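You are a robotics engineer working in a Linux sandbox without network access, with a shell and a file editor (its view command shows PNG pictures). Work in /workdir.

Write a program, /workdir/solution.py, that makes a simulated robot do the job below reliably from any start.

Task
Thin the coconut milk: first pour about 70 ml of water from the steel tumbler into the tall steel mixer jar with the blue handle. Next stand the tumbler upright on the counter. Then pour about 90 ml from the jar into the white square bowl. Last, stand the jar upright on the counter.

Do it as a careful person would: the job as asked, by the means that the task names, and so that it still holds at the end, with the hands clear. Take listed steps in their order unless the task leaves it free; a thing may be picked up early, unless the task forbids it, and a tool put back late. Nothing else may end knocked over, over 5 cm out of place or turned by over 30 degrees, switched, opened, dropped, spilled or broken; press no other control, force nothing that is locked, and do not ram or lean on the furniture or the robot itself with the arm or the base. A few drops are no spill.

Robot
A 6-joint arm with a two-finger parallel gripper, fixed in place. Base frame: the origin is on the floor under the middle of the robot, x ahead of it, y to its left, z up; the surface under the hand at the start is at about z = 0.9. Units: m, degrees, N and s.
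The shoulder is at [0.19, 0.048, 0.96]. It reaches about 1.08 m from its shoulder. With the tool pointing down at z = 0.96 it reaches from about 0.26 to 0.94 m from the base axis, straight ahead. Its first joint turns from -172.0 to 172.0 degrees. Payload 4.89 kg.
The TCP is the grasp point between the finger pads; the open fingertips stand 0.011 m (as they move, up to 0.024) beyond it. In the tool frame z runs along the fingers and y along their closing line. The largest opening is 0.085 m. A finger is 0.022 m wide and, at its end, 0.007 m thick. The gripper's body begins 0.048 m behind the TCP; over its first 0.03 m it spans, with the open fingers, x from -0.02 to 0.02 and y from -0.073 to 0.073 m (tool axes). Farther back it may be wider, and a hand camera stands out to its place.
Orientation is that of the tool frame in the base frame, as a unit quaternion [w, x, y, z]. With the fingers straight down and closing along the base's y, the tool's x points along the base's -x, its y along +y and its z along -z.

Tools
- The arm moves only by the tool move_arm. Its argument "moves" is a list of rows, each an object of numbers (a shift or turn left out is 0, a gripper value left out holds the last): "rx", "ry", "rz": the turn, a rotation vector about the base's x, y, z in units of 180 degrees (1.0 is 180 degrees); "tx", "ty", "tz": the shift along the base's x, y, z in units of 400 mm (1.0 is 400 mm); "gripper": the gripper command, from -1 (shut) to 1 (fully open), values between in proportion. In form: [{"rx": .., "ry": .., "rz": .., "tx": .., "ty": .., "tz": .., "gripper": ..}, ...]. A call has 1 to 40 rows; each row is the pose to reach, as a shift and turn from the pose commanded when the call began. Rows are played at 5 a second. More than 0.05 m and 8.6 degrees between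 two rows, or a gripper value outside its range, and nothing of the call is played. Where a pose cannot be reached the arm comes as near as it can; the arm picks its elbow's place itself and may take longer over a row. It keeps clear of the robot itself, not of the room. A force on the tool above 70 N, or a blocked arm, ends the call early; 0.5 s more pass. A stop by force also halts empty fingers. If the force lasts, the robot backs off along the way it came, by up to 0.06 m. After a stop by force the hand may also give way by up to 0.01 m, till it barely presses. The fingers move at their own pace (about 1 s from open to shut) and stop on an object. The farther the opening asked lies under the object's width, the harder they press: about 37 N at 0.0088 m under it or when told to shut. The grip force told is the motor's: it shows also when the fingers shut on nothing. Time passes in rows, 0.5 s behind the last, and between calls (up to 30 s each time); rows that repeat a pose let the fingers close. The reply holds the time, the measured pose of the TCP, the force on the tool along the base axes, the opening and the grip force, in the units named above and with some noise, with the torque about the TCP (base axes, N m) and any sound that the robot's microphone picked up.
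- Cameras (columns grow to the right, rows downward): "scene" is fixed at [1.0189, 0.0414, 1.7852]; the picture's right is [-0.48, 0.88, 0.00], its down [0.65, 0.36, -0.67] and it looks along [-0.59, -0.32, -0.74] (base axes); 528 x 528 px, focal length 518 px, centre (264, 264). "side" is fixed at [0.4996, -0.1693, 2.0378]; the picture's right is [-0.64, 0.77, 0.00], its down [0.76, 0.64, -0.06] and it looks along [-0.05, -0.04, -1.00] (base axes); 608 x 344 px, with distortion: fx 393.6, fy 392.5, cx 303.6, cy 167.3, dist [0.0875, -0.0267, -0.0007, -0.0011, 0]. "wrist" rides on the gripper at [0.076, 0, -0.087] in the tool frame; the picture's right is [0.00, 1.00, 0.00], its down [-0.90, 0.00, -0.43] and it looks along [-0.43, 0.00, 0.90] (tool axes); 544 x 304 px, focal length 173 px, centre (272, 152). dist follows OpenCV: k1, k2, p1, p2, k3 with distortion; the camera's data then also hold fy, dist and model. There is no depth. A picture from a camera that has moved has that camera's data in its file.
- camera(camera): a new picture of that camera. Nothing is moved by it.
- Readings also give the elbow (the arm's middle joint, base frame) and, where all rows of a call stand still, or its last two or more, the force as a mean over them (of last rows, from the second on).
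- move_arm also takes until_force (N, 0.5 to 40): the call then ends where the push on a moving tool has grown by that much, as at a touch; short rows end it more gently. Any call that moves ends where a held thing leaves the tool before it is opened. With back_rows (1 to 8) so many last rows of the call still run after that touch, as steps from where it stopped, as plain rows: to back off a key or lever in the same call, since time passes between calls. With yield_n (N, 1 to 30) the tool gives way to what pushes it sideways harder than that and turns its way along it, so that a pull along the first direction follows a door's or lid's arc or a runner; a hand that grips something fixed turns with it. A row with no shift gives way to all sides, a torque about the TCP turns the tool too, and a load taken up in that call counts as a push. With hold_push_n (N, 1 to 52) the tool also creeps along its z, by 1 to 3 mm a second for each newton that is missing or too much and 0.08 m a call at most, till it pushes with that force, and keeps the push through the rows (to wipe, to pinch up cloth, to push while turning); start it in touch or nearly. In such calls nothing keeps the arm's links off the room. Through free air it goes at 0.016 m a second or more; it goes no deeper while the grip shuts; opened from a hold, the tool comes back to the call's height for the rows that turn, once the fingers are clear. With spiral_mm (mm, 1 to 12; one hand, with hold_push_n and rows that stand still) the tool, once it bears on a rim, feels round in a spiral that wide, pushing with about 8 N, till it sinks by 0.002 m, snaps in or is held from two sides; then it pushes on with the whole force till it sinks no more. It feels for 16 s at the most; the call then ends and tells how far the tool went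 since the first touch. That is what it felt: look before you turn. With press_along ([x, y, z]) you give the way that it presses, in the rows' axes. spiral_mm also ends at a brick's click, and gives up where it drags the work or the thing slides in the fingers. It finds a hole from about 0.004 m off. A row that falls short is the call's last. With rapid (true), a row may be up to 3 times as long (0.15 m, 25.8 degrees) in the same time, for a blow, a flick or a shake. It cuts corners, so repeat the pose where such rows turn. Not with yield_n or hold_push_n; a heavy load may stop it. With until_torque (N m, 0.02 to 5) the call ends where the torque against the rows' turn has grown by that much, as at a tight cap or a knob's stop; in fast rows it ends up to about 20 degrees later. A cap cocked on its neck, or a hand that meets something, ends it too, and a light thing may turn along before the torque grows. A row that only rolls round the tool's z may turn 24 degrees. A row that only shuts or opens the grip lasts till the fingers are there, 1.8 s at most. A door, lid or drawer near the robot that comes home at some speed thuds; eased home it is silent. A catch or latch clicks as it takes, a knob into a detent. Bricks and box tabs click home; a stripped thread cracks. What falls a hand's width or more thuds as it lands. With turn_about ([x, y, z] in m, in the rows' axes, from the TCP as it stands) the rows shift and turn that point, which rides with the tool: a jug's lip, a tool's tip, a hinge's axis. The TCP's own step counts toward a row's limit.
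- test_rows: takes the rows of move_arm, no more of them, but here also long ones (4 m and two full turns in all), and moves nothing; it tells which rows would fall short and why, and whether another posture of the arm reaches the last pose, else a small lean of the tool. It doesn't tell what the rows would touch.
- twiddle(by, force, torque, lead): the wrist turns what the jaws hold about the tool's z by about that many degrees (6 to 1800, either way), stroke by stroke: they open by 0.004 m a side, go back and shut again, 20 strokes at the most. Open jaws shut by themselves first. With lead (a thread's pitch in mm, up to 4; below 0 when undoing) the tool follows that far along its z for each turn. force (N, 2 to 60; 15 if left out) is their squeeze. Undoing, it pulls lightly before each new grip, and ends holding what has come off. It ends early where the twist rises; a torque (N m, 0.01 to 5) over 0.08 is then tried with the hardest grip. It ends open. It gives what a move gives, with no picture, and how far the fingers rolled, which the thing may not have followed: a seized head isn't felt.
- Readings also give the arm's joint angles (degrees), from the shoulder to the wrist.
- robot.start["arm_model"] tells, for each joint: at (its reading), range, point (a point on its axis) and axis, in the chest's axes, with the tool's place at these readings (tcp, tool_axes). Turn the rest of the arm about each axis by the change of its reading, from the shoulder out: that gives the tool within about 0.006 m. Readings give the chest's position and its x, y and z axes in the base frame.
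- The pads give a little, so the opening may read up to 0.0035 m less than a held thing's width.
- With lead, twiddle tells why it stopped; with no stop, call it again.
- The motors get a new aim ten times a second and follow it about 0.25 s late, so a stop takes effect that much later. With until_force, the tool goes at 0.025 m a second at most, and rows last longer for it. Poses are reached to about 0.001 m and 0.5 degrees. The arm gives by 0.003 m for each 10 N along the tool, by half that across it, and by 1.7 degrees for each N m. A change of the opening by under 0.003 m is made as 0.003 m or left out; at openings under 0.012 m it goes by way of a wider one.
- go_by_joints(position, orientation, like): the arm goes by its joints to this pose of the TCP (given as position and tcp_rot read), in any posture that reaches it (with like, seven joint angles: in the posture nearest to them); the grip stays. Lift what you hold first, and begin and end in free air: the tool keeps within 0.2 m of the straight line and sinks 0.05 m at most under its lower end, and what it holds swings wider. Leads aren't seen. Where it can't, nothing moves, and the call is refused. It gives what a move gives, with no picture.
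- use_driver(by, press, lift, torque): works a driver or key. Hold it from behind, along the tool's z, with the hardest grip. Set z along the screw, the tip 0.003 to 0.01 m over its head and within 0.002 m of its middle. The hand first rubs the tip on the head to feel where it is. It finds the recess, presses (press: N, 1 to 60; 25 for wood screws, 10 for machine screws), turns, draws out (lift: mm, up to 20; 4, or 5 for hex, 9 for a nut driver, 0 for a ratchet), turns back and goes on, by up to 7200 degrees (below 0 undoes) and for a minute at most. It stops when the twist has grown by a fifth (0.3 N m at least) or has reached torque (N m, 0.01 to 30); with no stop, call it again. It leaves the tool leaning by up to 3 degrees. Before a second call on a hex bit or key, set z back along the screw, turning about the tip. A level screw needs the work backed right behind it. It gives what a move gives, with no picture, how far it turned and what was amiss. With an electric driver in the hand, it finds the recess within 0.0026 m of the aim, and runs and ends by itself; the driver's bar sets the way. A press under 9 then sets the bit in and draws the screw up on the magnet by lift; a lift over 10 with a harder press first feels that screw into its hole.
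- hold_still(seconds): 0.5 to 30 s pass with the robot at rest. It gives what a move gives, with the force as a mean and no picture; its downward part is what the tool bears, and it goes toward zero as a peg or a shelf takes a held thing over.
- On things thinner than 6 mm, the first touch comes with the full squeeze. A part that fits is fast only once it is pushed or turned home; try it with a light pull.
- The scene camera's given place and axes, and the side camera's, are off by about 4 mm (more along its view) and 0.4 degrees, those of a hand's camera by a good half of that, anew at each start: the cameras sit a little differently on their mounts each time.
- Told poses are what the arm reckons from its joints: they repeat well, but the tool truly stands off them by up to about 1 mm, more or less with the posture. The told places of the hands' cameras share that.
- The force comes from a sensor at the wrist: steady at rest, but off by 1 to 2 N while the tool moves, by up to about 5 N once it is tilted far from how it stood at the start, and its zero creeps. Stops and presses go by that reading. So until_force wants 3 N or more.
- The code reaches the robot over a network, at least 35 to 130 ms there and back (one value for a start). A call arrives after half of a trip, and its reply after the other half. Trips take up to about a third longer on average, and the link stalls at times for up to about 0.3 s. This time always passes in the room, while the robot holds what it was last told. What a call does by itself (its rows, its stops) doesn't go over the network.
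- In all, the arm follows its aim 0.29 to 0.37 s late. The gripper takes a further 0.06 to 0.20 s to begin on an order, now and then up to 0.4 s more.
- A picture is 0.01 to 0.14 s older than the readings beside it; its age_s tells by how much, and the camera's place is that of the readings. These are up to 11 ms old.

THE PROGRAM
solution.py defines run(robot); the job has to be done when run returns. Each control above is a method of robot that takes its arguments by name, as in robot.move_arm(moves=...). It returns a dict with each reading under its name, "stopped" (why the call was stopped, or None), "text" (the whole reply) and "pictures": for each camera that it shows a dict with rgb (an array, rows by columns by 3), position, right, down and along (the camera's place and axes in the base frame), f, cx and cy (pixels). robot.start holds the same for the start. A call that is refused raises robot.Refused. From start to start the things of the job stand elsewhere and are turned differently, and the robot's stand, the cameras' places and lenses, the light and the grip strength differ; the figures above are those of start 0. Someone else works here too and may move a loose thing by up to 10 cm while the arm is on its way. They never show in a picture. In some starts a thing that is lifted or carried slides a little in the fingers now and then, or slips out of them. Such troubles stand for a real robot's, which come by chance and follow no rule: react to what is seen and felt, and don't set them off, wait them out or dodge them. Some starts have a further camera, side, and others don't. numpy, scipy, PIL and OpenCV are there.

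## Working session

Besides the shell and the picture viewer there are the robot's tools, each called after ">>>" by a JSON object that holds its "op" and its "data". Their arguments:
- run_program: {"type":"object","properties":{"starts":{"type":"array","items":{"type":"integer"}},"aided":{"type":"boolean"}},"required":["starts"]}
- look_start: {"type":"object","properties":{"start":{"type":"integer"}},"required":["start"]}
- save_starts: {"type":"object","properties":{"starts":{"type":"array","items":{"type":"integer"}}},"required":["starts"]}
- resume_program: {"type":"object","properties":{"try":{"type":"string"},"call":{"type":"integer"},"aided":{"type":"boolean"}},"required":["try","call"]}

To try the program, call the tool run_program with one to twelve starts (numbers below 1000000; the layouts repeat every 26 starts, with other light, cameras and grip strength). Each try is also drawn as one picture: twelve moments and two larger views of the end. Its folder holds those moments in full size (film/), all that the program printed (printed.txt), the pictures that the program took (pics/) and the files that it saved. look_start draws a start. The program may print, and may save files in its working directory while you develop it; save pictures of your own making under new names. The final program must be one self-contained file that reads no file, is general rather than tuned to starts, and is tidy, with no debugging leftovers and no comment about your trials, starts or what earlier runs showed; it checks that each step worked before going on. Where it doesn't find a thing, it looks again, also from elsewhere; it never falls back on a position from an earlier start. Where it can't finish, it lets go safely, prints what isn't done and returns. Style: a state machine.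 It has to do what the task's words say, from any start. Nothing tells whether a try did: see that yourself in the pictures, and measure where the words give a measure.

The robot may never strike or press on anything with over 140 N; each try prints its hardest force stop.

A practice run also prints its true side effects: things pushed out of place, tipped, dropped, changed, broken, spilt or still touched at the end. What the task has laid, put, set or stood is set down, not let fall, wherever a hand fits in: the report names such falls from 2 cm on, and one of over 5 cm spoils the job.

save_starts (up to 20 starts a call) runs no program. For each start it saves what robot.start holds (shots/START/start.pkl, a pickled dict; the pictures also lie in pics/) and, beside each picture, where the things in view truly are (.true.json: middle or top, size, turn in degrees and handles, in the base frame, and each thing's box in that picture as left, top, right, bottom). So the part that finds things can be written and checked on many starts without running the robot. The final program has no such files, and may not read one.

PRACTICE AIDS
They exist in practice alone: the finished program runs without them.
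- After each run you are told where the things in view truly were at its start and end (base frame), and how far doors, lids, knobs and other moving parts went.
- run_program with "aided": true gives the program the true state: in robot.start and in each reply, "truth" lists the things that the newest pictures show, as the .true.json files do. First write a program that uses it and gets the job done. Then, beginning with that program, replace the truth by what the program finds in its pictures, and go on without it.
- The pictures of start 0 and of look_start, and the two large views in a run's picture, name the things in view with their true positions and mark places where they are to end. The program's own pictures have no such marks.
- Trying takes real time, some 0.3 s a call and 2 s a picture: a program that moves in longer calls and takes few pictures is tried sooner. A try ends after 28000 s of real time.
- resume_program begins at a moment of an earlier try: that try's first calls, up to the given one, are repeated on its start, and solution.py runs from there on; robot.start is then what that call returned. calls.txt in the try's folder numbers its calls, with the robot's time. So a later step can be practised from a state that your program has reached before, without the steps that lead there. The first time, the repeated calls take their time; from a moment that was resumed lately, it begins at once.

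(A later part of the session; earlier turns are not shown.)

```bash
cd /workdir && sed -n 420,820p main.py
```

```text
        """The best supported pose near a guess, by an ever narrower random search."""
        lines = vessel.outline(self.eye_in(pose))
        random = np.random.default_rng(seed)
        mean, scatter = np.zeros(6), np.diag(spread)
        for blur in blurs:
            steps = mean + random.standard_normal((160, 6)) @ scatter
            supports = self.match(pose @ frame(steps[:, :3], steps[:, 3:]), lines, blur)
            best = steps[np.argsort(-supports)[:16]]
            offsets = best - (mean + best.mean(0)) / 2
            scatter = np.linalg.qr(np.vstack([0.23 * offsets, 0.39 * scatter]), mode="r")
            mean = best.mean(0)
        pose = pose @ frame(mean[:3], mean[3:])
        return float(self.match(pose, lines, blurs[-1])), pose

    def guesses(self, vessel, area, count):
        """The likeliest poses of a standing vessel within an area, by its rim alone."""
        (x0, y0), (x1, y1) = area
        grid = np.mgrid[x0:x1:0.005, y0:y1:0.005].reshape(2, -1).T
        grid = grid[self.shows(place_of(vessel.standing(grid)))]
        if len(grid):
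            grid = grid[vessel.could_be_at(self, vessel.standing(grid))]
        if not len(grid):
            return []
        poses = np.concatenate([vessel.standing(grid, yaw) for yaw in vessel.yaws])
        supports = self.match(poses, vessel.rim(), 3 if self.pose[2, 3] < vessel.top + 0.3 else 1.5)
        found = []
        while len(found) < count and supports.max() > 0:
            found.append(poses[supports.argmax()])
            supports[spread_out(place_of(poses) - place_of(found[-1])) < 0.02] = 0
        return found

    def settle(self, vessel, pose):
        """Refines a standing pose in a distant view."""
        spread = (0.004, 0.004, 0, 0, 0, vessel.yaw_spread)
        return self.refine(vessel, pose, spread, (1.5, 1.5, 0.8, 0.8))

    def pinpoint(self, vessel, pose):
        """Refines a standing pose in a close view, where the size tells the distance."""
        spread = (0.003, 0.003, 0.003, 0, 0, vessel.yaw_spread)
        blurs = (3, 3, 1.5, 1.5, 1.5, 0.8, 0.8, 0.8, 0.5, 0.5, 0.5)
        return best_of(self.refine(vessel, pose, spread, blurs[2 * k:], k) for k in range(2))

    def follow(self, vessel, tool, grip):
        """Merit and pose of a held vessel, which may have slid or swung between the pads."""
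        pose = tool @ np.linalg.inv(grip)

        def doubt(poses):
            distance, angle = apart(pose, poses)
            return 2.5 * distance + 0.2 * angle

        def fit(guess, share, first, seed=0):
            spread = share * np.array([0.002, 0.002, 0.002, 0.025, 0.025, 0])
            blurs = (3, 3, 1.5, 1.5, 1.5, 0.8, 0.8, 0.8, 0.8, 0.5, 0.5, 0.5)[first:]
            _, found = self.refine(vessel, guess, spread, blurs, seed)
            support, length = self.trace(transform(found, vessel.outline(self.eye_in(found))), 0.5)
            return support / length - doubt(found), found

        fits = [fit(pose, 1, 0), fit(pose, 0.5, 3)]
        slips = np.mgrid[-40:41:4, 0:1, -16:51:4, -6:7:6, -36:37:4, 0:1].reshape(6, -1).T
        poses = tool @ frame(slips[:, :3] / 1000, slips[:, 3:] * DEG) @ np.linalg.inv(grip)
        in_fingers = between(poses, tool)[:, 2, 3] < 0.027
        merits = in_fingers * self.match(poses, vessel.rim(), 3) - doubt(poses)
        for seed in range(8):
            best = merits.argmax()
            merits[np.abs(slips - slips[best]).max(1) <= 6] = -np.inf
            fits.append(fit(poses[best], 1, 2, seed))
        for share in (1, 0.5):
            fits.append(fit(best_of(fits)[1], share, 2, 1))
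        return best_of(fits)

    def misses(self, vessel, held, held_pose):
        """Tells whether a vessel's rim is absent where it should show beside a held one."""
        rim = transform(vessel.pose, vessel.rim(96))
        behind = held.hides(self.eye_in(held_pose), transform(np.linalg.inv(held_pose), rim[:, 0]))
        free = self.shows(rim[:, 0]) & ~behind
        shifts = frame(np.mgrid[-8:9, -8:9, 0:1].reshape(3, -1).T / 1000)
        return free.sum() > 2 and self.match(shifts, rim[free], 0.8).max() < 0.35

    def shore_support(self, vessel, pose, amounts):
        """The support for each of some amounts of liquid in a vessel."""
        up = pose[2, :3]
        levels = vessel.level(np.arccos(min(up[2], 1)), amounts)
        lines, shows = vessel.shore(up, levels, self.eye_in(pose))
        support, length = self.trace(transform(pose, lines), 0.8, shows)
        return support / (length + 20)


def best_of(fits):
    return max(fits, key=lambda fit: fit[0], default=(0.0, None))


class Eyes:
    """The cameras. Close looks also tell how the wrist camera truly sits on its mount."""
    CAMERA = np.array([0.076, 0, -0.087])
    SURE, SURE_IN_HAND = 0.3, 0.15

    def __init__(self, robot):
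        self.robot = robot
        self.first = {name: View(picture) for name, picture in robot.start["pictures"].items()}
        self.fixed = [name for name in self.first if name != "wrist"]
        self.mount = np.eye(4)
        self.equations = [(0.25 * axis, 0.0) for axis in (X, Y, Z)]
        self.sightings = {}

    def view(self, camera="wrist"):
        picture = self.robot.camera(camera=camera)["pictures"][camera]
        return View(picture, self.mount) if camera == "wrist" else View(picture)

    def fixed_views(self):
        return [self.view(camera) for camera in self.fixed]

    @staticmethod
    def appraise(vessel, views, guess):
        """How well distant views agree on a standing vessel near a guess, and its pose there."""
        fits = [view.settle(vessel, guess) for view in views if view.shows(place_of(guess))]
        return sum(max(support - 0.2, -0.05) for support, _ in fits), best_of(fits)[1]

    def search(self, vessel, views, area):
        """Merit and pose for the places in an area where a vessel may stand, the best first."""
        places = [self.appraise(vessel, views, guess)
                  for view in views for guess in view.guesses(vessel, area, 3)]
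        return sorted((place for place in places if place[0] > 0.05), key=lambda place: -place[0])

    def shows_elsewhere(self, vessel):
        """Tells whether the fixed cameras see a vessel best in a place where it newly appears."""
        for merit, pose in self.search(vessel, self.fixed_views(), vessel.surroundings())[:1]:
            if spread_out(place_of(pose) - place_of(vessel.pose)) > 0.025:
                before, _ = self.appraise(vessel, [self.first[name] for name in self.fixed], pose)
                return merit > max(before, 0.1) + 0.1
        return False

    def sight(self, vessel, view, in_hand=False):
        """Updates a standing vessel's pose from a close view. Gives how far that moved it,
        or None where it is not to be seen."""
        was = place_of(vessel.pose)
        guesses = [vessel.pose] + view.guesses(vessel, vessel.surroundings(), 2)
        fits = [view.pinpoint(vessel, guess) for guess in guesses]
        support, pose = best_of(fit for fit in fits if abs(fit[1][2, 3] - vessel.top) < 0.016)
        if support < (self.SURE_IN_HAND if in_hand else self.SURE):
            return None
        seen = between(view.pose, pose)
        self.calibrate(vessel, view.told[:3, :3], place_of(view.told @ seen))
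        view.pose = view.told @ self.mount
        yaw = bearing((pose if vessel.yaw_spread else vessel.pose)[:3, 0])
        vessel.pose = vessel.standing(place_of(view.pose @ seen)[:2], yaw)
        return spread_out(place_of(vessel.pose) - was)

    def calibrate(self, vessel, axes, place):
        """Shifts the mount so that rims lie at their height, and in one place from all sides."""
        self.equations.append((axes[2], vessel.top - place[2]))
        if vessel in self.sightings:
            earlier_axes, earlier_place = self.sightings[vessel]
            turned, moved = axes - earlier_axes, earlier_place - place
            if spread_out(moved - turned @ place_of(self.mount)) < 0.008 * np.linalg.norm(turned):
                self.equations += zip(turned[:2], moved[:2])
        self.sightings[vessel] = axes, place
        rows, values = map(np.array, zip(*self.equations))
        self.mount = frame(np.linalg.lstsq(rows, values, rcond=None)[0])


# ---------------------------------------------------------------- the arm

class Arm:
    """Moves the tool along planned paths, and keeps track of the pose last commanded."""
    SHOULDER = np.array([0.06, 0, 0.96])
    UPPER, FORE, OFFSET, WRIST, HAND = 0.425, 0.392, 0.134, 0.1, 0.242
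    MAST = (-0.09, -0.17, 2.0, 0.05)
    LOWEST = np.array([-170, -95, 2, -66, 12, -175]) * DEG
    HIGHEST = np.array([170, 112, 164, 273, 168, 175]) * DEG
    HAND_BALLS = np.array(
        [(0, 0, -z, 0.044) for z in (0.085, 0.12, 0.16, 0.2, 0.24, 0.27)]
        + [(0.076, y, -0.1, 0.027) for y in (-0.025, 0, 0.025)]
        + [(0, side * y, z, radius) for side in (-1, 1) for y, z, radius in
           ((0.055, -0.055, 0.025), (0.052, -0.025, 0.018), (0.047, 0, 0.014))])

    def __init__(self, robot):
        self.robot = robot
        self.reading = robot.start
        self.pose = self.measured()

    def measured(self):
        turn = Rotation.from_quat(np.roll(self.reading["tcp_rot"], -1))
        return frame(self.reading["position"], turn.as_rotvec())

    def joints(self, poses):
        """The joint angles for tool poses, elbow up. Out of reach the elbow is straight."""
        x, z = poses[..., :3, 0], poses[..., :3, 2]
        wrist = place_of(poses) - self.HAND * z - self.SHOULDER
        q1 = bearing(wrist) - np.arcsin(self.OFFSET / np.maximum(spread_out(wrist), self.OFFSET))
        ahead, left = heading(q1), heading(q1 + np.pi / 2)
        dip = np.arctan2(-dot(z, ahead), -z[..., 2])
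        link = np.cos(dip)[..., None] * ahead - np.sin(dip)[..., None] * Z
        end = wrist - self.WRIST * link
        bend = (dot(end, ahead) ** 2 + end[..., 2] ** 2 - self.UPPER ** 2 - self.FORE ** 2)
        q3 = np.arccos(np.clip(bend / (2 * self.UPPER * self.FORE), -1, 1))
        q2 = (np.arctan2(dot(end, ahead), end[..., 2])
              - np.arctan2(self.FORE * np.sin(q3), self.UPPER + self.FORE * np.cos(q3)))
        q4 = (q2 + q3 - dip + 76 * DEG) % (2 * np.pi) - 76 * DEG
        q5 = np.arccos(np.clip(dot(z, left), -1, 1))
        q6 = np.arctan2(dot(x, np.cross(link, z)), -dot(x, link))
        return np.stack([q1, q2, q3, q4, q5, q6], -1)

    def skeleton(self, joints):
        """The tool's poses for rows of joint angles, and the limbs as ends and radius."""
        q1, q2, q3, q4, q5, q6 = joints.T[..., None]
        ahead, left = heading(q1[:, 0]), heading(q1[:, 0] + np.pi / 2)
        dip = q2 + q3 - q4
        link = np.cos(dip) * ahead - np.sin(dip) * Z
        elbow = self.SHOULDER + self.UPPER * (np.sin(q2) * ahead + np.cos(q2) * Z)
        end = elbow + self.FORE * (np.sin(q2 + q3) * ahead + np.cos(q2 + q3) * Z)
        wrist = end + self.OFFSET * left
        poses = (frame(wrist + self.WRIST * link, q1 * Z) @ frame(turn=dip * Y)
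                 @ frame(turn=(np.pi / 2 - q5) * X) @ frame(turn=np.pi * Y)
                 @ frame(self.HAND * Z, q6 * Z))
        return poses, ((self.SHOULDER + 0.138 * left, elbow + 0.138 * left, 0.06),
                       (elbow - 0.02 * left, elbow + 0.18 * left, 0.075),
                       (elbow, end, 0.05), (end, wrist, 0.048),
                       (wrist - 0.02 * link, wrist + 0.06 * link, 0.045))

    def clearance(self, joints, obstacles):
        """For each row of joint angles, the arm's distance from counter, mast and obstacles."""
        poses, limbs = self.skeleton(joints)
        centres = np.concatenate([transform(poses, self.HAND_BALLS[:, :3])]
                                 + [np.linspace(a, b, 8, axis=1) for a, b, _ in limbs], 1)
        radii = np.concatenate([self.HAND_BALLS[:, 3]] + [[radius] * 8 for _, _, radius in limbs])
        distance = np.where(centres[..., 0] > COUNTER_AREA[0][0], centres[..., 2] - COUNTER, 1)
        for *top, radius in [self.MAST] + obstacles:
            beside, above = spread_out(centres - top) - radius, centres[..., 2] - top[2]
            distance = np.minimum(distance, np.hypot(np.maximum(beside, 0), np.maximum(above, 0)))
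        return (distance - radii).min(1)

    def strain(self, poses, obstacles, opening=1.0):
        """A cost for coming near joint limits, full stretch and obstacles; infinite for an
        impossible path. Wide open fingers meet the forearm before the wrist is at its limit."""
        joints = self.joints(poses)
        highest = self.HIGHEST - opening * np.array([0, 0, 0, 0, 22, 0]) * DEG
        room = np.minimum(joints - self.LOWEST, highest - joints).min(0) / (30 * DEG)
        if room.min() < 0.1 or np.any(np.abs(np.diff(joints, axis=0)) > 100 * DEG):
            return np.inf
        spare_reach = (self.UPPER + self.FORE) * (1 - np.cos(joints[:, 2].min() / 2))
        room = np.append(room, (spare_reach / 0.06, self.clearance(joints, obstacles).min() / 0.04))
        return np.inf if room.min() < 0.1 else float((1 / np.minimum(room, 1) - 1).sum())

    def rows(self, poses, **grip):
        """Poses as the robot's rows, with turns that run on smoothly beyond half a turn."""
        turns = turn_of(poses @ np.linalg.inv(self.pose)) / np.pi
        for last, turn in zip(turns, turns[1:]):
            if np.linalg.norm(turn - last) > 1:
                turn -= 2 * unit(turn)
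        steps = np.hstack([(place_of(poses) - place_of(self.pose)) / 0.4, turns])
        return [dict(zip(("tx", "ty", "tz", "rx", "ry", "rz"), step), **grip)
                for step in steps.tolist()]

    def can_follow(self, poses):
        """Asks the robot whether it would reach all of the poses, one after the other."""
        try:
            return "would fall short" not in self.robot.test_rows(moves=self.rows(poses))
        except self.robot.Refused:
            return False

    def play(self, poses, gripper=None, **options):
        """One call with a row for each pose. Tells whether it ended at a touch."""
        moves = self.rows(poses) if gripper is None else self.rows(poses, gripper=gripper)
        try:
            self.reading = self.robot.move_arm(moves=moves, **options)
        except self.robot.Refused as refusal:
            self.wait(0.5)
            self.pose = self.measured()
            raise Trouble(f"a move was refused ({refusal})") from refusal
        stopped = self.reading["stopped"]
        distance, angle = apart(self.measured(), poses[-1])
        short = distance > 0.015 or angle > 5 * DEG
        self.pose = self.measured() if stopped or short else poses[-1]
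        if stopped and "until_force" in options:
            return True
        if stopped or short:
            raise Trouble(stopped or "the arm fell short of its goal")
        return False

    def sweep(self, path, stride=0.045, twist=8 * DEG, rows_per_call=ROWS_PER_CALL):
        """Merges into path(t) and follows it from 0 to 1, starting and stopping gently."""
        gap = between(path(np.zeros(1)), self.pose)

        def joined(t):
            return path(t) @ shares_of(gap, 1 - t)

        t = np.linspace(0, 1, 81)
        poses = joined(t)
        distance, angle = apart(poses[:-1], poses[1:])
        rows = np.append(0, np.cumsum(1.5 * np.maximum(distance / stride, angle / twist) + 1e-6))
        calls = int(np.ceil(max(rows[-1] / rows_per_call, angle.sum() / (170 * DEG))))
        count = max(int(np.ceil(rows[-1] / calls)), 2)
        for call in range(calls):
            done = (call + ease(np.arange(1, count + 1) / count)) / calls
            self.play(joined(np.interp(done * rows[-1], rows, t)))

    def glide(self, goal, stride=0.025, twist=4 * DEG):
        self.sweep(lambda t: goal, stride, twist)

    def travel(self, goal, obstacles):
        """Takes the empty hand to a pose by way of the joints, bulging up and out as far as
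        the obstacles demand. Tells whether there was such a way."""
        start, end = self.joints(self.pose), self.joints(goal)

        def course(t, up, out):
            t = t[:, None]
            joints = start + ease(1.4 * t - 0.2) * (end - start)
            bulge = ease(3 * np.minimum(t, 1 - t)) * (up * Z + out * heading(joints[:, 0]))
            return frame(bulge) @ self.skeleton(joints)[0]

        bulges = itertools.product((0, 0.06, 0.12, 0.2, 0.3), (0, 0.08, 0.16, -0.08))
        for margin, bulge in itertools.product((0.04, 0.02), sorted(bulges, key=np.linalg.norm)):
            poses = course(np.linspace(0, 1, ROWS_PER_CALL), *bulge)
            joints = self.joints(poses)
            room = self.clearance(joints, obstacles)
            clear = room.min() > min(margin, room[0] - 0.002, room[-1] - 0.002)
            free = np.all((self.LOWEST < joints) & (joints < self.HIGHEST))
            if clear and free and self.can_follow(poses):
                self.sweep(lambda t: course(t, *bulge))
                return True
        return False

    def set_fingers(self, opening):
        self.play(np.array([self.pose] * 2), opening)

    def wait(self, seconds):
        self.reading = self.robot.hold_still(seconds=seconds)

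    def feel_down(self, depth, force):
        """Lowers the tool till it bears on something. Tells whether it did."""
        drops = np.linspace(0, -depth, min(int(depth / 0.003), ROWS_PER_CALL) + 1)[1:, None]
        return self.play(frame(drops * Z) @ self.pose, until_force=force)


# ---------------------------------------------------------------- the job

class Pour:
    """One of the job's pours: what is asked, how the source is handled, and what is done."""
    RAMP = ease(np.arange(1, 8) / 7)
    LOOKING, SETTLING = 8, 3

    def __init__(self, source, target, wanted):
        self.source, self.target, self.wanted = source, target, wanted
        self.planned_grip = self.grip = self.yaw = self.azimuth = None
        self.tilt = 0.0
        self.carried = False
        self.doubted_place = np.zeros(3)
        self.full = self.content = self.expected = None
        self.poured = 0.0
        self.rounds = 0

    def missing(self):
        return self.wanted - self.poured

    def enough(self, tolerance):
        return self.missing() < tolerance * self.wanted

    def correct(self, arrived):
        """Takes in a reading of the target's content."""
        if self.content is None:
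            self.content, self.poured = self.full - arrived, arrived
        correction = 0.7 * (arrived - self.poured)
        self.full, self.poured = self.full + correction, self.poured + correction

    def home(self):
        return frame(place_of(self.source.pose), self.yaw * Z)

    def standoffs(self):
        """The tool's stations on its way to the grip."""
        return [frame(up * Z) @ self.home() @ self.grip @ frame(-back * Z)
                for back, up in self.source.standoffs]

    def tilted(self, tilts):
        """The tool's poses with the source tilted over the target."""
        return self.source.pouring(self.target, self.azimuth, tilts) @ self.grip

    def tilt_at(self, tool):
        axis = (tool @ np.linalg.inv(self.grip))[:3, 2]
        return np.arctan2(dot(axis, heading(self.azimuth)), axis[2])

    def carrying(self, t):
        """The tool's poses from above the source's place (0) to the target (1)."""
        t = np.asarray(t, float)[..., None]
        end = place_of(self.source.pouring(self.target, self.azimuth, 0))
        start = np.append(place_of(self.source.pose)[:2], end[2])
        yaw = self.yaw + t * (self.azimuth - self.yaw)
        return frame(start + t * (end - start), yaw * Z) @ self.grip

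    def course(self):
        return np.concatenate([self.standoffs(), [self.home() @ self.grip],
                               self.carrying(np.linspace(0, 1, 10)),
                               self.tilted(np.linspace(0, self.source.steepest, 8))])

    def stages(self, peak):
        """The tilts that a round goes through: up to the peak in steps, and briskly back."""
        onset = self.source.brimming_tilt(self.content)
        rest = self.source.brimming_tilt(self.content - self.missing()) - self.source.cutoff
        return [onset + share * (peak - onset) for share in self.source.steps] + [rest]

    def outflow(self, stages):
        """What the stages let out, with the pauses that follow them."""
```

```bash
cd /workdir && sed -n 820,1300p main.py
```

```text
        """What the stages let out, with the pauses that follow them."""
        pauses = [self.LOOKING] * (len(stages) - 2) + [self.SETTLING] * 2
        tilts = [np.pad(a + (b - a) * self.RAMP, (0, pause), "edge")
                 for a, b, pause in zip([self.tilt] + stages, stages, pauses)]
        return self.source.outflow(self.content, np.concatenate(tilts))

    def schedule(self):
        """The stages of the next round. As nothing can be taken back, it aims at less than
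        is missing where the source's flow is hard to foretell."""
        wanted = self.source.boldness * self.missing() + (0 if self.rounds else self.source.film)
        peaks = self.source.brimming_tilt(self.content - wanted - np.linspace(0, 80, 12))
        outflows = [self.outflow(self.stages(peak)) for peak in peaks]
        return self.stages(np.interp(wanted, outflows, peaks))


class Job:
    """The state machine. Each state does one step, checks it, and gives the next state."""
    MOST_SETBACKS = 8
    MOST_ROUNDS = 7
    MOVED = 0.02

    def __init__(self, robot):
        self.arm, self.eyes = Arm(robot), Eyes(robot)
        self.resting_pose = self.arm.pose
        self.tumbler, self.jar, self.bowl = self.vessels = Tumbler(), Jar(), Bowl()
        self.pours = [Pour(self.tumbler, self.jar, 70), Pour(self.jar, self.bowl, 90)]
        self.at_source = False
        self.setbacks = 0

    @property
    def pour(self):
        return self.pours[0]

    def run(self):
        state = self.survey
        while state:
            try:
                state = state()
            except Trouble as trouble:
                print(f"Setback in '{state.__name__}': {trouble}.")
                self.setbacks += 1
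                state = self.recover if self.setbacks <= self.MOST_SETBACKS + 3 else self.give_up

    # -- helpers

    def obstacles(self, but=None):
        """The vessels, and the crowded back of the counter beyond the bowl."""
        known = [vessel for vessel in self.vessels if vessel.pose is not None]
        found = [part for vessel in known if vessel is not but for part in vessel.obstacles()]
        if self.bowl in known:
            found.append((self.bowl.pose[0, 3] + 10.1, self.bowl.pose[1, 3], COUNTER + 0.15, 10))
        return found

    def outward(self, vessel):
        return bearing(place_of(vessel.pose) - self.arm.SHOULDER)

    def go_to(self, pose):
        """Takes the empty hand to a pose, if need be by way of its resting pose."""
        for route in ([pose], [self.resting_pose, pose]):
            if all(self.arm.travel(goal, self.obstacles()) for goal in route):
                return
        raise Trouble("there is no clear way for the arm")

    def look_down_on(self, spot, height, choice=0):
        """Takes the wrist camera above a spot. Later choices look from other sides."""
        now, options = self.arm.joints(self.arm.pose), []
        for azimuth, slant in itertools.product(np.arange(0, 360, 15) * DEG, (0, 20 * DEG)):
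            camera = spot + height * (Z - np.tan(slant) * heading(azimuth))
            pose = frame(camera) @ pointing(azimuth, 78 * DEG - slant) @ frame(-Eyes.CAMERA)
            way = np.abs(self.arm.joints(pose) - now).max()
            options.append((way + 6 * slant + self.arm.strain(pose[None], self.obstacles()), pose))
        options = sorted((option for option in options if option[0] < np.inf), key=lambda o: o[0])
        if not options:
            return None
        self.go_to(options[min(6 * choice, len(options) - 1)][1])
        return self.eyes.view()

    def confirm(self, vessel, choice=0):
        """Looks at a vessel from close above. Gives the view, or None where it is not there."""
        for _ in range(3):
            height = 0.22 if vessel is self.jar else 0.2
            view = self.look_down_on(place_of(vessel.pose), height, choice)
            moved = self.eyes.sight(vessel, view) if view else None
            if moved is None:
                return None
            if moved < self.MOVED:
                vessel.inspected = vessel is not self.jar or vessel.find_handle(view)
                return view if vessel.inspected else None
        return None

    def find(self, vessel):
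        """Looks for a vessel where it is thought to be, then from elsewhere all over the counter."""
        view = vessel.pose is not None and (self.confirm(vessel) or self.confirm(vessel, 1))
        if view:
            return view
        for azimuth in (-25, -55, 5, 35):
            spot = self.arm.SHOULDER + 0.55 * heading(azimuth * DEG)
            views = [self.look_down_on(spot, 0.45)] + self.eyes.fixed_views()
            for _, pose in self.eyes.search(vessel, list(filter(None, views)), COUNTER_AREA)[:2]:
                vessel.pose = pose
                view = self.confirm(vessel)
                if view:
                    return view
        vessel.pose = None
        self.setbacks += 3
        raise Trouble(f"the {vessel.name} is nowhere seen standing upright")

    def holding(self):
        low, high = self.pour.source.gaps
        return low < self.arm.reading["finger_gap"] < high and self.arm.reading["finger_force"] > 5

    def see_grip(self):
        """Sees how the source sits in the fingers. Gives the view and the source's pose, or None."""
        pour = self.pour
        if not self.holding():
            raise Trouble(f"the {pour.source.name} is not in the fingers")
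        for _ in range(2):
            view = self.eyes.view()
            merit, pose = best_of(view.follow(pour.source, self.arm.pose, grip)
                                  for grip in (pour.grip, pour.planned_grip))
            if merit > Eyes.SURE_IN_HAND:
                pour.grip = between(pose, self.arm.pose)
                return view, pose
        return None

    def check_grip(self):
        seen = self.see_grip()
        if not seen:
            raise Trouble(f"the {self.pour.source.name} is not seen in the fingers")
        return seen

    def check_firm_grip(self):
        view, pose = self.check_grip()
        distance, angle = apart(self.pour.planned_grip, self.pour.grip)
        if distance > 0.013 or angle > 12 * DEG:
            raise Trouble(f"the {self.pour.source.name} has slid in the fingers")
        return view, pose

    def sag(self):
        """By how much the source's tilt stays behind the one that the tool should give it."""
        pour = self.pour
        _, pose = self.eyes.view().follow(pour.source, self.arm.pose, pour.grip)
        return pour.tilt - np.arccos(pose[2, 2])

    def doubt_target(self):
        """Has the target looked for again, unless that has already found it in this place."""
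        pour, place = self.pour, place_of(self.pour.target.pose)
        if spread_out(place - pour.doubted_place) > self.MOVED:
            pour.doubted_place = place
            raise Trouble(f"the {pour.target.name} is not seen where it was")

    def tilt_to(self, tilt):
        pour, start = self.pour, self.pour.tilt
        if tilt or start:
            self.arm.sweep(lambda t: pour.tilted(start + t * (tilt - start)), 0.018, 3.5 * DEG, 15)
            pour.tilt = tilt

    def step_to(self, tilt):
        """Tilts at the pace that the flow model reckons with."""
        pour = self.pour
        self.arm.play(pour.tilted(pour.tilt + (tilt - pour.tilt) * pour.RAMP))
        pour.tilt = tilt

    def gauge(self, low, high):
        """Reads what the held source contains, or None where its shoreline does not show."""
        amounts = np.arange(max(low, 5), high, 0.5)
        for _ in range(3):
            self.arm.wait(2)
            seen = [self.check_grip() for _ in range(3)]
            supports = np.array([view.shore_support(self.pour.source, pose, amounts)
                                 for view, pose in seen])
            readings = amounts[supports.argmax(1)]
            if np.ptp(readings) < 2 + 0.012 * readings.mean():
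                break
        return float(np.median(readings)) if supports.max(1).mean() > 0.15 else None

    # -- states

    def survey(self):
        for vessel in self.vessels:
            places = self.eyes.search(vessel, self.eyes.first.values(), COUNTER_AREA)
            vessel.pose = places[0][1] if places else None
        return self.inspect

    def inspect(self):
        for vessel in (self.pour.target, self.pour.source):
            if not vessel.inspected:
                self.find(vessel)
        return self.plan

    def plan(self):
        """Picks the grip and the direction of the pour. The source keeps to the open part of the
        counter, which lies toward the robot and the tumbler."""
        pour, options = self.pour, []
        obstacles = self.obstacles(but=pour.source)
        side = np.sign(self.outward(pour.target) - self.outward(self.tumbler))
        for grip, yaw, cost in pour.source.grips(self.outward(pour.source)):
            for aside in side * pour.source.asides:
                swing = (self.outward(pour.target) + aside - yaw) % (2 * np.pi)
                for turn in (swing, swing - 2 * np.pi):
                    pour.grip, pour.yaw, pour.azimuth = grip, yaw, yaw + turn
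                    strain = self.arm.strain(pour.course(), obstacles, pour.source.opening)
                    detour = 0.05 * abs(turn) + max(abs(aside) - 60 * DEG, 0)
                    options.append((cost + strain + detour, grip, yaw, yaw + turn))
        cost, pour.grip, pour.yaw, pour.azimuth = min(options, key=lambda option: option[0])
        if cost == np.inf:
            raise Trouble(f"the arm cannot bring the {pour.source.name} to the {pour.target.name}")
        pour.planned_grip, pour.tilt = pour.grip, 0.0
        return self.reach

    def reach(self):
        """Closes in on the source, looking again at every station."""
        pour, source = self.pour, self.pour.source
        self.go_to(pour.standoffs()[0])
        self.arm.set_fingers(source.opening)
        for station in range(len(source.standoffs) + 1):
            if station:
                self.at_source = True
                self.arm.glide((pour.standoffs() + [pour.home() @ pour.grip])[station])
            moved = self.eyes.sight(source, self.eyes.view(), station == len(source.standoffs))
            if moved is None or moved > self.MOVED:
                raise Trouble(f"the {source.name} is no longer where it was")
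        if moved > 0.002:
            self.arm.glide(pour.home() @ pour.grip)
        return self.grasp

    def grasp(self):
        self.eyes.sightings.pop(self.pour.source, None)
        self.arm.set_fingers(-1.0)
        if not self.holding():
            self.arm.wait(0.5)
        if not self.holding():
            raise Trouble(f"the fingers missed the {self.pour.source.name}")
        return self.lift

    def lift(self):
        rise = self.pour.carrying(0)[2, 3] - self.arm.pose[2, 3]
        self.arm.glide(self.pour.carrying(0), stride=rise / 9)
        self.check_firm_grip()
        return self.carry

    def carry(self):
        pour = self.pour
        pour.carried = True
        self.arm.sweep(pour.carrying, 0.03, 6 * DEG)
        self.check_firm_grip()
        if self.eyes.shows_elsewhere(pour.target):
            self.doubt_target()
        return self.measure if pour.content is None else self.aim

    def measure(self):
        """Reads what the source holds, and so how much has left it. The content that the next
        round is planned for leans toward the expected one, to make up for a bias in the model."""
        pour, source = self.pour, self.pour.source
        self.tilt_to(source.gauge_tilt)
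        span = (pour.full - 1.8 * pour.wanted, pour.full + 15) if pour.full else source.fills
        left = self.gauge(*span) or pour.expected
        if left is None:
            raise Trouble(f"no liquid is seen in the {source.name}")
        pour.full = pour.full or left
        pour.content = 0.6 * left + 0.4 * (pour.expected or left)
        pour.poured = pour.full - left - source.film if pour.rounds else 0.0
        done = pour.enough(0.085) or pour.rounds >= self.MOST_ROUNDS
        return self.bring_back if done else self.aim

    def aim(self):
        """Tilts till the liquid is near the lip, and makes sure that the target is below."""
        pour = self.pour
        brink = pour.source.brimming_tilt(pour.content) - 7 * DEG
        self.tilt_to(brink)
        view, pose = self.check_firm_grip()
        if view.misses(pour.target, pour.source, pose):
            self.doubt_target()
        self.tilt_to(brink)
        return self.tip

    def tip(self):
        """One round of pouring, which is cut short where the source turns in the fingers."""
        pour = self.pour
        *early, peak, rest = stages = pour.schedule()
        expected = pour.content - pour.outflow(stages)
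        pour.content, pour.expected, pour.rounds = None, None, pour.rounds + 1
        allowance = 0.0
        for tilt in early:
            self.step_to(tilt + allowance)
            sag = self.sag()
            if abs(sag) > 2.5 * DEG:
                return self.measure
            allowance += 0.55 * (sag - allowance)
        self.step_to(peak + allowance)
        self.step_to(rest)
        pour.expected = expected
        return self.measure

    def bring_back(self):
        pour = self.pour
        self.tilt_to(0.0)
        if pour.carried:
            t = np.linspace(0, 1, 50)
            distance, angle = apart(pour.carrying(t), self.arm.pose)
            start = t[np.argmin(distance + 0.1 * angle)]
            self.arm.sweep(lambda s: pour.carrying(start * (1 - s)), 0.03, 6 * DEG)
            pour.carried = False
        return self.set_down

    def set_down(self):
        pour = self.pour
        seen = self.see_grip()
        height = np.clip(seen[1][2, 3] - pour.source.top, 0.002, 0.012) if seen else 0.05
        self.arm.glide(frame(height * Z) @ pour.home() @ pour.grip)
        if not self.arm.feel_down(height + 0.02, pour.source.landing_force):
            raise Trouble(f"the {pour.source.name} did not meet the counter")
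        return self.release

    def release(self):
        source = self.pour.source
        self.arm.set_fingers(source.opening)
        start = self.arm.pose
        for back, up in reversed(source.standoffs):
            self.arm.glide(frame(up * Z) @ start @ frame(-back * Z))
        self.at_source = self.pour.carried = False
        return self.check_standing

    def check_standing(self):
        pour = self.pour
        moved = self.eyes.sight(pour.source, self.eyes.view())
        if moved is None or moved > self.MOVED:
            self.find(pour.source)
        pour.source.inspected = False
        return self.check_bowl if pour.target is self.bowl and pour.rounds else self.review

    def check_bowl(self):
        """Reads what has arrived in the bowl, and weighs that against what has left the jar."""
        pour, bowl = self.pour, self.bowl
        bowl.content = pour.poured
        view = self.confirm(bowl) or self.confirm(bowl, 1)
        if view:
            amounts = np.arange(0, 250, 0.5)
            supports = view.shore_support(bowl, view.pinpoint(bowl, bowl.pose)[1], amounts)
            if supports.max() > 0.3:
                bowl.content = amounts[supports.argmax()]
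                pour.correct(bowl.content)
        return self.review

    def review(self):
        pour = self.pour
        if not pour.enough(0.12):
            spent = pour.rounds >= self.MOST_ROUNDS or self.setbacks > self.MOST_SETBACKS
            return self.give_up if spent else self.inspect
        print(f"Poured about {pour.poured:.0f} ml from the {pour.source.name} into the "
              f"{pour.target.name}; the {pour.source.name} stands upright.")
        self.pours.pop(0)
        return self.inspect if self.pours else self.retire

    def retire(self):
        self.go_to(self.resting_pose)

    def recover(self):
        """Puts down what is held, and has everything looked at afresh."""
        if not self.pours:
            return None
        for vessel in self.vessels:
            vessel.inspected = False
        if self.at_source and self.holding():
            if self.pour.carried:
                tilt = self.pour.tilt_at(self.arm.pose)
                self.pour.tilt = tilt if tilt > 10 * DEG else 0.0
            return self.bring_back
        if self.at_source:
            return self.release
        return self.inspect if self.setbacks <= self.MOST_SETBACKS else self.give_up

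    def give_up(self):
        for pour in self.pours:
            print(f"Not done: {pour.wanted} ml from the {pour.source.name} into the "
                  f"{pour.target.name} (about {pour.poured:.0f} ml are poured).")


def run(robot):
    Job(robot).run()
```

```bash
cd /workdir && ls runs | tail -15 && cat dev/hooks.py && tail -30 runs/033*117*/log.txt; tail -8 runs/033*117*/calls.txt
```

```text
032_start88
032_start91
032_start93
033_start104
033_start114
033_start117
033_start80
033_start81
033_start83
033_start84
033_start85
033_start87
033_start89
033_start90
033_start92


# ================================================================ DEV HOOKS
import pickle, time
np.set_printoptions(precision=4, suppress=True, linewidth=200)
CAL = __CAL__
LOG = []
G = {"n": 0, "state": "start", "job": None}


def log(*a):
    j = G["job"]
    with open("log.txt", "a") as f:
        f.write("%6.1f %-14s " % (j.arm.reading["time_s"] if j else 0, G["state"]) + " ".join(str(x) for x in a) + "\n")


def wrap(cls, name):
    def deco(fn):
        orig = getattr(cls, name)
        def w(*a, **k):
            return fn(orig, *a, **k)
        w.__name__ = name
        setattr(cls, name, w)
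    return deco


@wrap(Eyes, "view")
def _(orig, s, camera="wrist"):
    o = s.robot.camera(camera=camera)
    j = G["job"]
    G["n"] += 1
    p = j.pours[0] if j.pours else None
    o.update(reading={k: v for k, v in j.arm.reading.items() if k != "pictures"}, tool=j.arm.pose, mount=s.mount,
             vessels={v.name: v.pose for v in j.vessels},
             pour=p and {k: (v.name if isinstance(v, Vessel) else v) for k, v in vars(p).items()})
    pickle.dump(o, open("p%03d_%s_%s.pkl" % (G["n"], G["state"], camera), "wb"))
    picture = o["pictures"][camera]
    v = View(picture, s.mount) if camera == "wrist" else View(picture)
    v.n = G["n"]
    return v


@wrap(Eyes, "sight")
def _(orig, s, vessel, view, *a):
    r = orig(s, vessel, view, *a)
    sup = view.pinpoint(vessel, vessel.pose)[0]
    log("#%d sight" % view.n, vessel.name, "moved", r and round(r * 1e3, 1), "sup %.2f" % sup, place_of(vessel.pose), "mount", 1e3 * place_of(s.mount), turn_of(s.mount) / DEG)
    return r


@wrap(View, "follow")
def _(orig, s, vessel, tool, grip):
    sup, p = orig(s, vessel, tool, grip)
    d = between(tool @ np.linalg.inv(grip), p)
    r = G["job"].arm.reading
    log("#%d follow sup %.2f" % (s.n, sup), "d", (1e3 * place_of(d)).round(1), (turn_of(d) / DEG).round(2), "tilt %.2f" % (np.arccos(min(p[2, 2], 1)) / DEG), "gap", r["finger_gap"], r["finger_force"], "F", r["contact_force"])
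    return sup, p


@wrap(View, "shore_support")
def _(orig, s, vessel, pose, amounts):
    r = orig(s, vessel, pose, amounts)
    log("#%d shore %s %.1f ml sup %.2f" % (s.n, vessel.name, amounts[r.argmax()], r.max()))
    return r


@wrap(View, "misses")
def _(orig, s, vessel, held, held_pose):
    rim = transform(vessel.pose, vessel.rim(96))
    behind = held.hides(s.eye_in(held_pose), transform(np.linalg.inv(held_pose), rim[:, 0]))
    free = s.shows(rim[:, 0]) & ~behind
    shifts = frame(np.mgrid[-8:9, -8:9, 0:1].reshape(3, -1).T / 1000)
    m = s.match(shifts, rim[free], 0.8) if free.any() else np.zeros(1)
    log("#%d misses free %.2f sup %.2f" % (s.n, free.mean(), m.max()), place_of(shifts[m.argmax()]))
    return orig(s, vessel, held, held_pose)


@wrap(Eyes, "search")
def _(orig, s, vessel, views, area):
    r = orig(s, vessel, views, area)
    log("search", vessel.name, [(round(m, 2), place_of(p)[:2].round(3).tolist()) for m, p in r[:4]])
    return r


@wrap(Arm, "play")
def _(orig, s, poses, *a, **k):
    t0 = time.time()
    try:
        return orig(s, poses, *a, **k)
    finally:
        if time.time() - t0 > 30:
            log("SLOW call: %d rows, %.0f s" % (len(poses), time.time() - t0))
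        if "sound" in s.reading["text"] or s.reading["stopped"] and "until_force" not in k:
            log("REPLY", s.reading["stopped"], [l for l in s.reading["text"].split("\n") if "sound" in l])


@wrap(Pour, "schedule")
def _(orig, s):
    t = orig(s)
    log("schedule content %.1f missing %.1f" % (s.content, s.missing()), "from %.1f brim %.1f" % (s.tilt / DEG, s.source.brimming_tilt(s.content) / DEG), (np.array(t) / DEG).round(2))
    return t


def weigh(j, tag, n):
    arm, src = j.arm, j.pour.source
    base, ws = arm.pose, []
    for k in range(n):
        arm.glide(frame((0.005 if src is j.tumbler else 0.011) * Z) @ base)
        arm.wait(2)
        arm.wait(0.5)
        a = arm.reading["mean force"][2]
        arm.set_fingers(src.opening if src is j.tumbler else -0.6)
        arm.wait(0.5)
        b = arm.reading["mean force"][2]
        ws.append((b - a) / 9.81e-3)
        arm.glide(base)
        arm.set_fingers(-1.0)
    msg = "WEIGH %s %s %.1f +- %.1f g %s" % (src.name, tag, np.mean(ws), np.std(ws) / np.sqrt(max(n - 1, 1)), np.round(ws))
    print(msg)
    log(msg)


for _name in ("survey inspect plan reach grasp lift carry sound aim measure tip check_amount bring_back set_down release "
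              "check_standing check_bowl review retire recover give_up").split():
    if hasattr(Job, _name):
        def _state(orig, s, _name=_name):
            G["state"], G["job"] = _name, s
            t0 = time.process_time()
            try:
                r = orig(s)
            except Trouble as e:
                log("TROUBLE", e)
                raise
            p = s.pours[0] if s.pours else None
            extra = ""
            if _name == "plan":
                extra = "az %.0f yaw %.0f" % (p.azimuth / DEG, p.yaw / DEG)
            if _name in ("sound", "measure", "tip", "check_bowl"):
                extra = "full %.1f model %.1f poured %.1f" % (p.full or 0, p.content or p.expected or 0, p.poured)
                if _name != "tip":
                    print(_name, p.source.name, extra)
            if _name == "set_down":
                extra = "landed dz %.1f F %s" % (1e3 * ((s.arm.pose @ np.linalg.inv(p.grip))[2, 3] - p.source.top), s.arm.reading["contact_force"])
            log("done cpu %.1f" % (time.process_time() - t0), extra)
            if CAL and (_name == "grasp" and p.source.name not in G or _name == "set_down" and p.rounds):
                G[p.source.name] = 1
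                weigh(s, _name, CAL)
            return r
        wrap(Job, _name)(_state)
 192.3 tip            #40 follow sup 0.56 d [ 0.7 -1.3 -0.6] [ 0.43 -0.21 -0.  ] tilt 63.36 gap 0.0029 18.0 F [-1.4, 0.3, -13.6]
 195.5 tip            SLOW call: 7 rows, 120 s
 195.5 tip            #41 follow sup 0.54 d [ 0.7 -0.5 -0.4] [ 0.36 -0.16  0.  ] tilt 63.72 gap 0.0029 17.7 F [-0.3, -0.4, -14.0]
 198.3 tip            SLOW call: 7 rows, 93 s
 200.4 tip            SLOW call: 7 rows, 53 s
 200.4 tip            done cpu 2.5 full 512.5 model 423.9 poured 67.0
 203.8 measure        SLOW call: 13 rows, 49 s
 209.8 measure        #42 follow sup 0.48 d [-0.1 -1.  -3.4] [-0.26  2.25  0.  ] tilt 2.26 gap 0.004 18.8 F [0.6, -0.4, -11.3]
 209.8 measure        #42 follow sup 0.46 d [-1.7  5.3 -5.9] [-3.99  1.6  -0.37] tilt 2.37 gap 0.004 18.8 F [0.6, -0.4, -11.3]
 209.8 measure        #43 follow sup 0.51 d [0. 0. 0.] [-0.01  0.05  0.  ] tilt 2.32 gap 0.004 18.8 F [0.6, -0.4, -11.3]
 209.8 measure        #43 follow sup 0.47 d [-1.7  5.3 -5.9] [-3.93  1.59 -0.53] tilt 2.36 gap 0.004 18.8 F [0.6, -0.4, -11.3]
 209.8 measure        #44 follow sup 0.52 d [-0. -0. -0.] [ 0.01 -0.01 -0.  ] tilt 2.30 gap 0.004 18.8 F [0.6, -0.4, -11.3]
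 209.8 measure        #44 follow sup 0.48 d [-1.8  5.1 -5.9] [-3.82  1.52 -1.11] tilt 2.29 gap 0.004 18.8 F [0.6, -0.4, -11.3]
 209.8 measure        #42 shore jar 415.0 ml sup 0.55
 209.8 measure        #43 shore jar 413.0 ml sup 0.54
 209.8 measure        #44 shore jar 413.5 ml sup 0.55
 209.8 measure        done cpu 3.8 full 512.5 model 417.7 poured 99.0
 224.5 bring_back     done cpu 0.0 
 224.5 set_down       #45 follow sup 0.52 d [ 3.   1.5 -1.4] [-0.61  0.98 -0.  ] tilt 1.15 gap 0.0048 19.1 F [0.5, -0.5, -11.9]
 224.5 set_down       #45 follow sup 0.48 d [ 1.2  6.5 -7.4] [-4.5   2.56 -0.4 ] tilt 1.20 gap 0.0048 19.1 F [0.5, -0.5, -11.9]
 229.5 set_down       done cpu 1.4 landed dz -1.1 F [0.6, -0.9, -8.0]
 232.7 release        done cpu 0.0 
 232.7 check_standing #46 sight jar moved 0.5 sup 0.60 [ 0.5591 -0.4701  1.115 ] mount [-0.0496 -0.1196  3.3095] [0. 0. 0.]
 232.7 check_standing done cpu 0.4 
 236.6 check_bowl     #47 sight bowl moved 0.6 sup 0.54 [ 0.7905 -0.184   0.958 ] mount [-0.0515 -0.0971  3.2738] [0. 0. 0.]
 236.6 check_bowl     #47 shore bowl 99.5 ml sup 0.69
 236.6 check_bowl     done cpu 0.5 full 512.9 model 417.7 poured 99.3
 236.6 review         done cpu 0.0 
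 236.6 retire         TROUBLE there is no clear way for the arm
 236.6 recover        done cpu 0.0 
119 237.3 s test_rows
120 237.4 s test_rows
121 237.6 s test_rows
122 237.7 s test_rows
123 237.8 s test_rows
124 237.9 s test_rows
125 238.1 s test_rows
126 238.2 s test_rows
```

```bash
cd /workdir && cat t_amounts.py; python3 t_amounts.py 33; cat t_travel.py
```

```text
import glob,re,sys
for f in sorted(glob.glob('runs/0*/log.txt')):
    run=f.split('/')[1]
    if int(run[:3])<int(sys.argv[1]): continue
    out=[];on=False
    for l in open(f):
        m=re.search(r'schedule content (\S+) missing (\S+) from \S+ brim (\S+) \[(.*)\]',l)
        if m:
            on=float(m.group(1))>280
            if on: out.append('\n     C%s M%s aim[%s] [%s]'%(m.group(1),m.group(2),aim,' '.join(m.group(4).split()[:3])))
        m=re.search(r'(tip|aim) +#\d+ follow sup (\S+) d \[.*?\] \[ *(\S+) +(\S+) .*gap \S+ (\S+)',l)
        if m and m.group(1)=='aim' and l.split()[2]==globals().get('lastn'): pass
        elif m and m.group(1)=='aim': lastn=l.split()[2]; aim='%s %s %sN'%(m.group(3),m.group(4),m.group(5))
        elif m and on: out.append('sag %s'%m.group(4))
        m=re.search(r'(measure|check_amount) +done.*poured (\S+)',l)
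        if m and on: out.append('-> %s'%m.group(2))
        m=re.search(r'shore bowl (\S+)',l)
        if m: out.append('BOWL %.0f'%(float(m.group(1))+(9.4 if int(run[:3])<29 else 0)))
    if out: print(run,*out)
033_start104 
     C509.0 M90.0 aim[0.29 -2.25 38.9N] [61.27 62.88 63.53] sag 0.17 sag -0.02 sag 0.23 -> 87.5 BOWL 90
033_start114 
     C506.5 M90.0 aim[0.92 -4.65 19.1N] [61.35 62.97 63.62] sag -0.4 sag -0.11 sag -0.78 -> 99.5 BOWL 87
033_start117 
     C512.5 M90.0 aim[-1.46 -4.66 18.0N] [61.15 62.77 63.41] sag 0.07 sag -0.13 sag -0.42 -> 67.0 
     C442.8 M23.0 aim[-0.96 -3.05 18.3N] [62.89 63.49 63.72] sag -0.16 sag -0.21 sag -0.16 -> 99.0 BOWL 100
033_start80 
     C508.5 M90.0 aim[0.54 -1.52 32.0N] [61.28 62.9 63.55] sag -0.07 sag -0.36 sag 0.15 -> 86.0 BOWL 86
033_start81 
     C519.0 M90.0 aim[-2.2 -1.72 39.9N] [60.95 62.55 63.19] sag 0.1 sag 0.03 sag 0.11 -> 71.0 
     C446.9 M19.0 aim[-0. -0.38 39.2N] [62.72 63.24 63.44] sag -1.03 sag -1.03 sag -0.08 -> 101.5 BOWL 104
033_start83 
     C518.5 M90.0 aim[1.12 -2.58 20.1N] [60.96 62.57 63.21] sag -0.09 sag -0.25 sag -0.34 -> 77.5 
     C442.5 M12.5 aim[1.02 -2.31 19.9N] [62.8 63.19 63.35] sag 0.28 sag 0.03 sag 0.3 -> 94.0 BOWL 88
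033_start84 
     C519.0 M90.0 aim[-0.91 -3.91 20.9N] [60.95 62.55 63.19] sag -0.21 sag -0.1 sag -0.14 -> 77.0 
     C443.3 M13.0 aim[-0.32 -1.62 21.5N] [62.78 63.18 63.34] sag 0.02 sag 0.03 sag 0.01 -> 81.5 
     C435.6 M8.5 aim[-0.44 -1.38 21.0N] [62.99 63.29 63.41] sag -0.71 sag 0.4 sag -0.34 -> 105.0 BOWL 102
033_start85 
     C498.0 M90.0 aim[2.63 -3.87 17.0N] [61.62 63.25 63.91] sag -0.82 sag -1.56 sag -1.41 -> 76.0 
     C422.9 M14.0 aim[0.83 -2.28 17.2N] [63.47 63.9 64.08] sag -1.8 sag -2.36 sag -2.69 -> 83.0 BOWL 90
033_start87 
     C518.5 M90.0 aim[-0.63 -2.16 39.3N] [60.96 62.57 63.21] sag 0.05 sag 0.22 sag -0.3 -> 75.5 
     C443.7 M14.5 aim[-0.25 -0.96 38.9N] [62.78 63.21 63.39] sag 0.43 sag -0.18 sag -0.73 -> 98.0 BOWL 90
033_start89 
     C514.5 M90.0 aim[0.71 -1.93 24.4N] [61.09 62.7 63.34] sag -0.08 sag -0.32 sag -0.26 -> 81.5 
     C436.1 M8.5 aim[0.51 -2.34 24.4N] [62.97 63.28 63.4] sag 0.13 sag 0.44 sag 0.48 -> 88.5 BOWL 88
033_start90 
     C515.0 M90.0 aim[-0.64 -1.64 36.0N] [61.07 62.68 63.33] sag -0.31 sag -0.28 sag -0.19 -> 63.5 
     C447.4 M26.5 aim[-0.7 -1.5 35.8N] [62.77 63.42 63.69] sag -0.03 sag -0.31 sag -0.22 -> 85.0 BOWL 75 
     C428.3 M12.0 aim[-0.29 -1.54 35.6N] [63.27 63.66 63.81] sag -0.24 sag -0.55 sag -0.4 -> 85.5 BOWL 93
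033_start92 
     C513.0 M90.0 aim[-3.06 -1.41 24.5N] [61.14 62.75 63.4] sag 0.64 sag 0.53 sag 0.78 -> 65.5 
     C444.2 M24.5 aim[-0.34 -0.86 24.3N] [62.86 63.48 63.73] sag -0.12 sag 0. sag 0.38 -> 81.0 
     C428.8 M9.0 aim[-0.45 -1.26 24.1N] [63.22 63.54 63.66] sag 0.33 sag 0.23 sag 0.83 -> 92.0 BOWL 104
from mock import *
from t_find import truth
rng=np.random.default_rng(int(sys.argv[1])); N=int(sys.argv[2])
paths=[]; stats=dict(n=0,via=0,fail=0,noplan=0,plans=0)
for i in range(N):
    s=i%16; st=pickle.load(open(f'shots/{s}/start.pkl','rb')); T=truth(s)
    while True:
        world={v.name:v.standing(T[v.name][0][:2],T[v.name][1]*DEG) for v in (Tumbler(),Jar(),Bowl())}
        if i>=16:
            n=rng.choice(['tumbler','jar','bowl']); d=rng.uniform(0.04,0.1)*heading(rng.uniform(0,7)); world[n]=frame(d)@world[n]
        P={k:place_of(v) for k,v in world.items()}
        if P['tumbler'][0]>0.32 and P['jar'][0]>0.35 and spread_out(P['tumbler']-P['jar'])>0.14 and spread_out(P['bowl']-P['jar'])>0.2: break
    r=Robot(st,world); patch(r); r.job=j=M.Job(r)
    for v in j.vessels: v.pose=world[v.name]
    goals=[]
    pours=list(j.pours)
    for p in pours:
        j.pours=[p]; stats['plans']+=1
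        try:
            j.plan(); goals.append((p.source.name+' standoff',lambda p=p:j.go_to(p.standoffs()[0]))); paths.append(('course %d %s'%(i,p.source.name),p.course()))
        except Trouble as e: stats['noplan']+=1; print(i,e,{k:v[:2].round(2) for k,v in P.items()},T['jar'][1])
    for v in j.vessels:
        for c in (0,1): goals.append((f'look {v.name} {c}',lambda v=v,c=c:j.look_down_on(place_of(v.pose),0.2,c)))
    for az in (-25,-55,5,35): goals.append((f'spot {az}',lambda az=az:j.look_down_on(j.arm.SHOULDER+0.55*heading(az*DEG),0.45)))
    goals+=goals[:2]*3
    cf=j.arm.can_follow; got=[]
    j.arm.can_follow=lambda poses:(got.append(poses),True)[1]
    last='rest'
    for k in rng.integers(len(goals),size=30):
        name,fn=goals[k]; got.clear(); stats['n']+=1
        try: fn()
        except Trouble as e: stats['fail']+=1; print(i,last,'->',name,e); continue
        if len(got)>1: stats['via']+=1; print(i,last,'->',name,'via')
        for g in got: paths.append((f'{i} {last} -> {name}',g))
        last=name
print(stats); pickle.dump(paths,open('paths.pkl','wb'))
```

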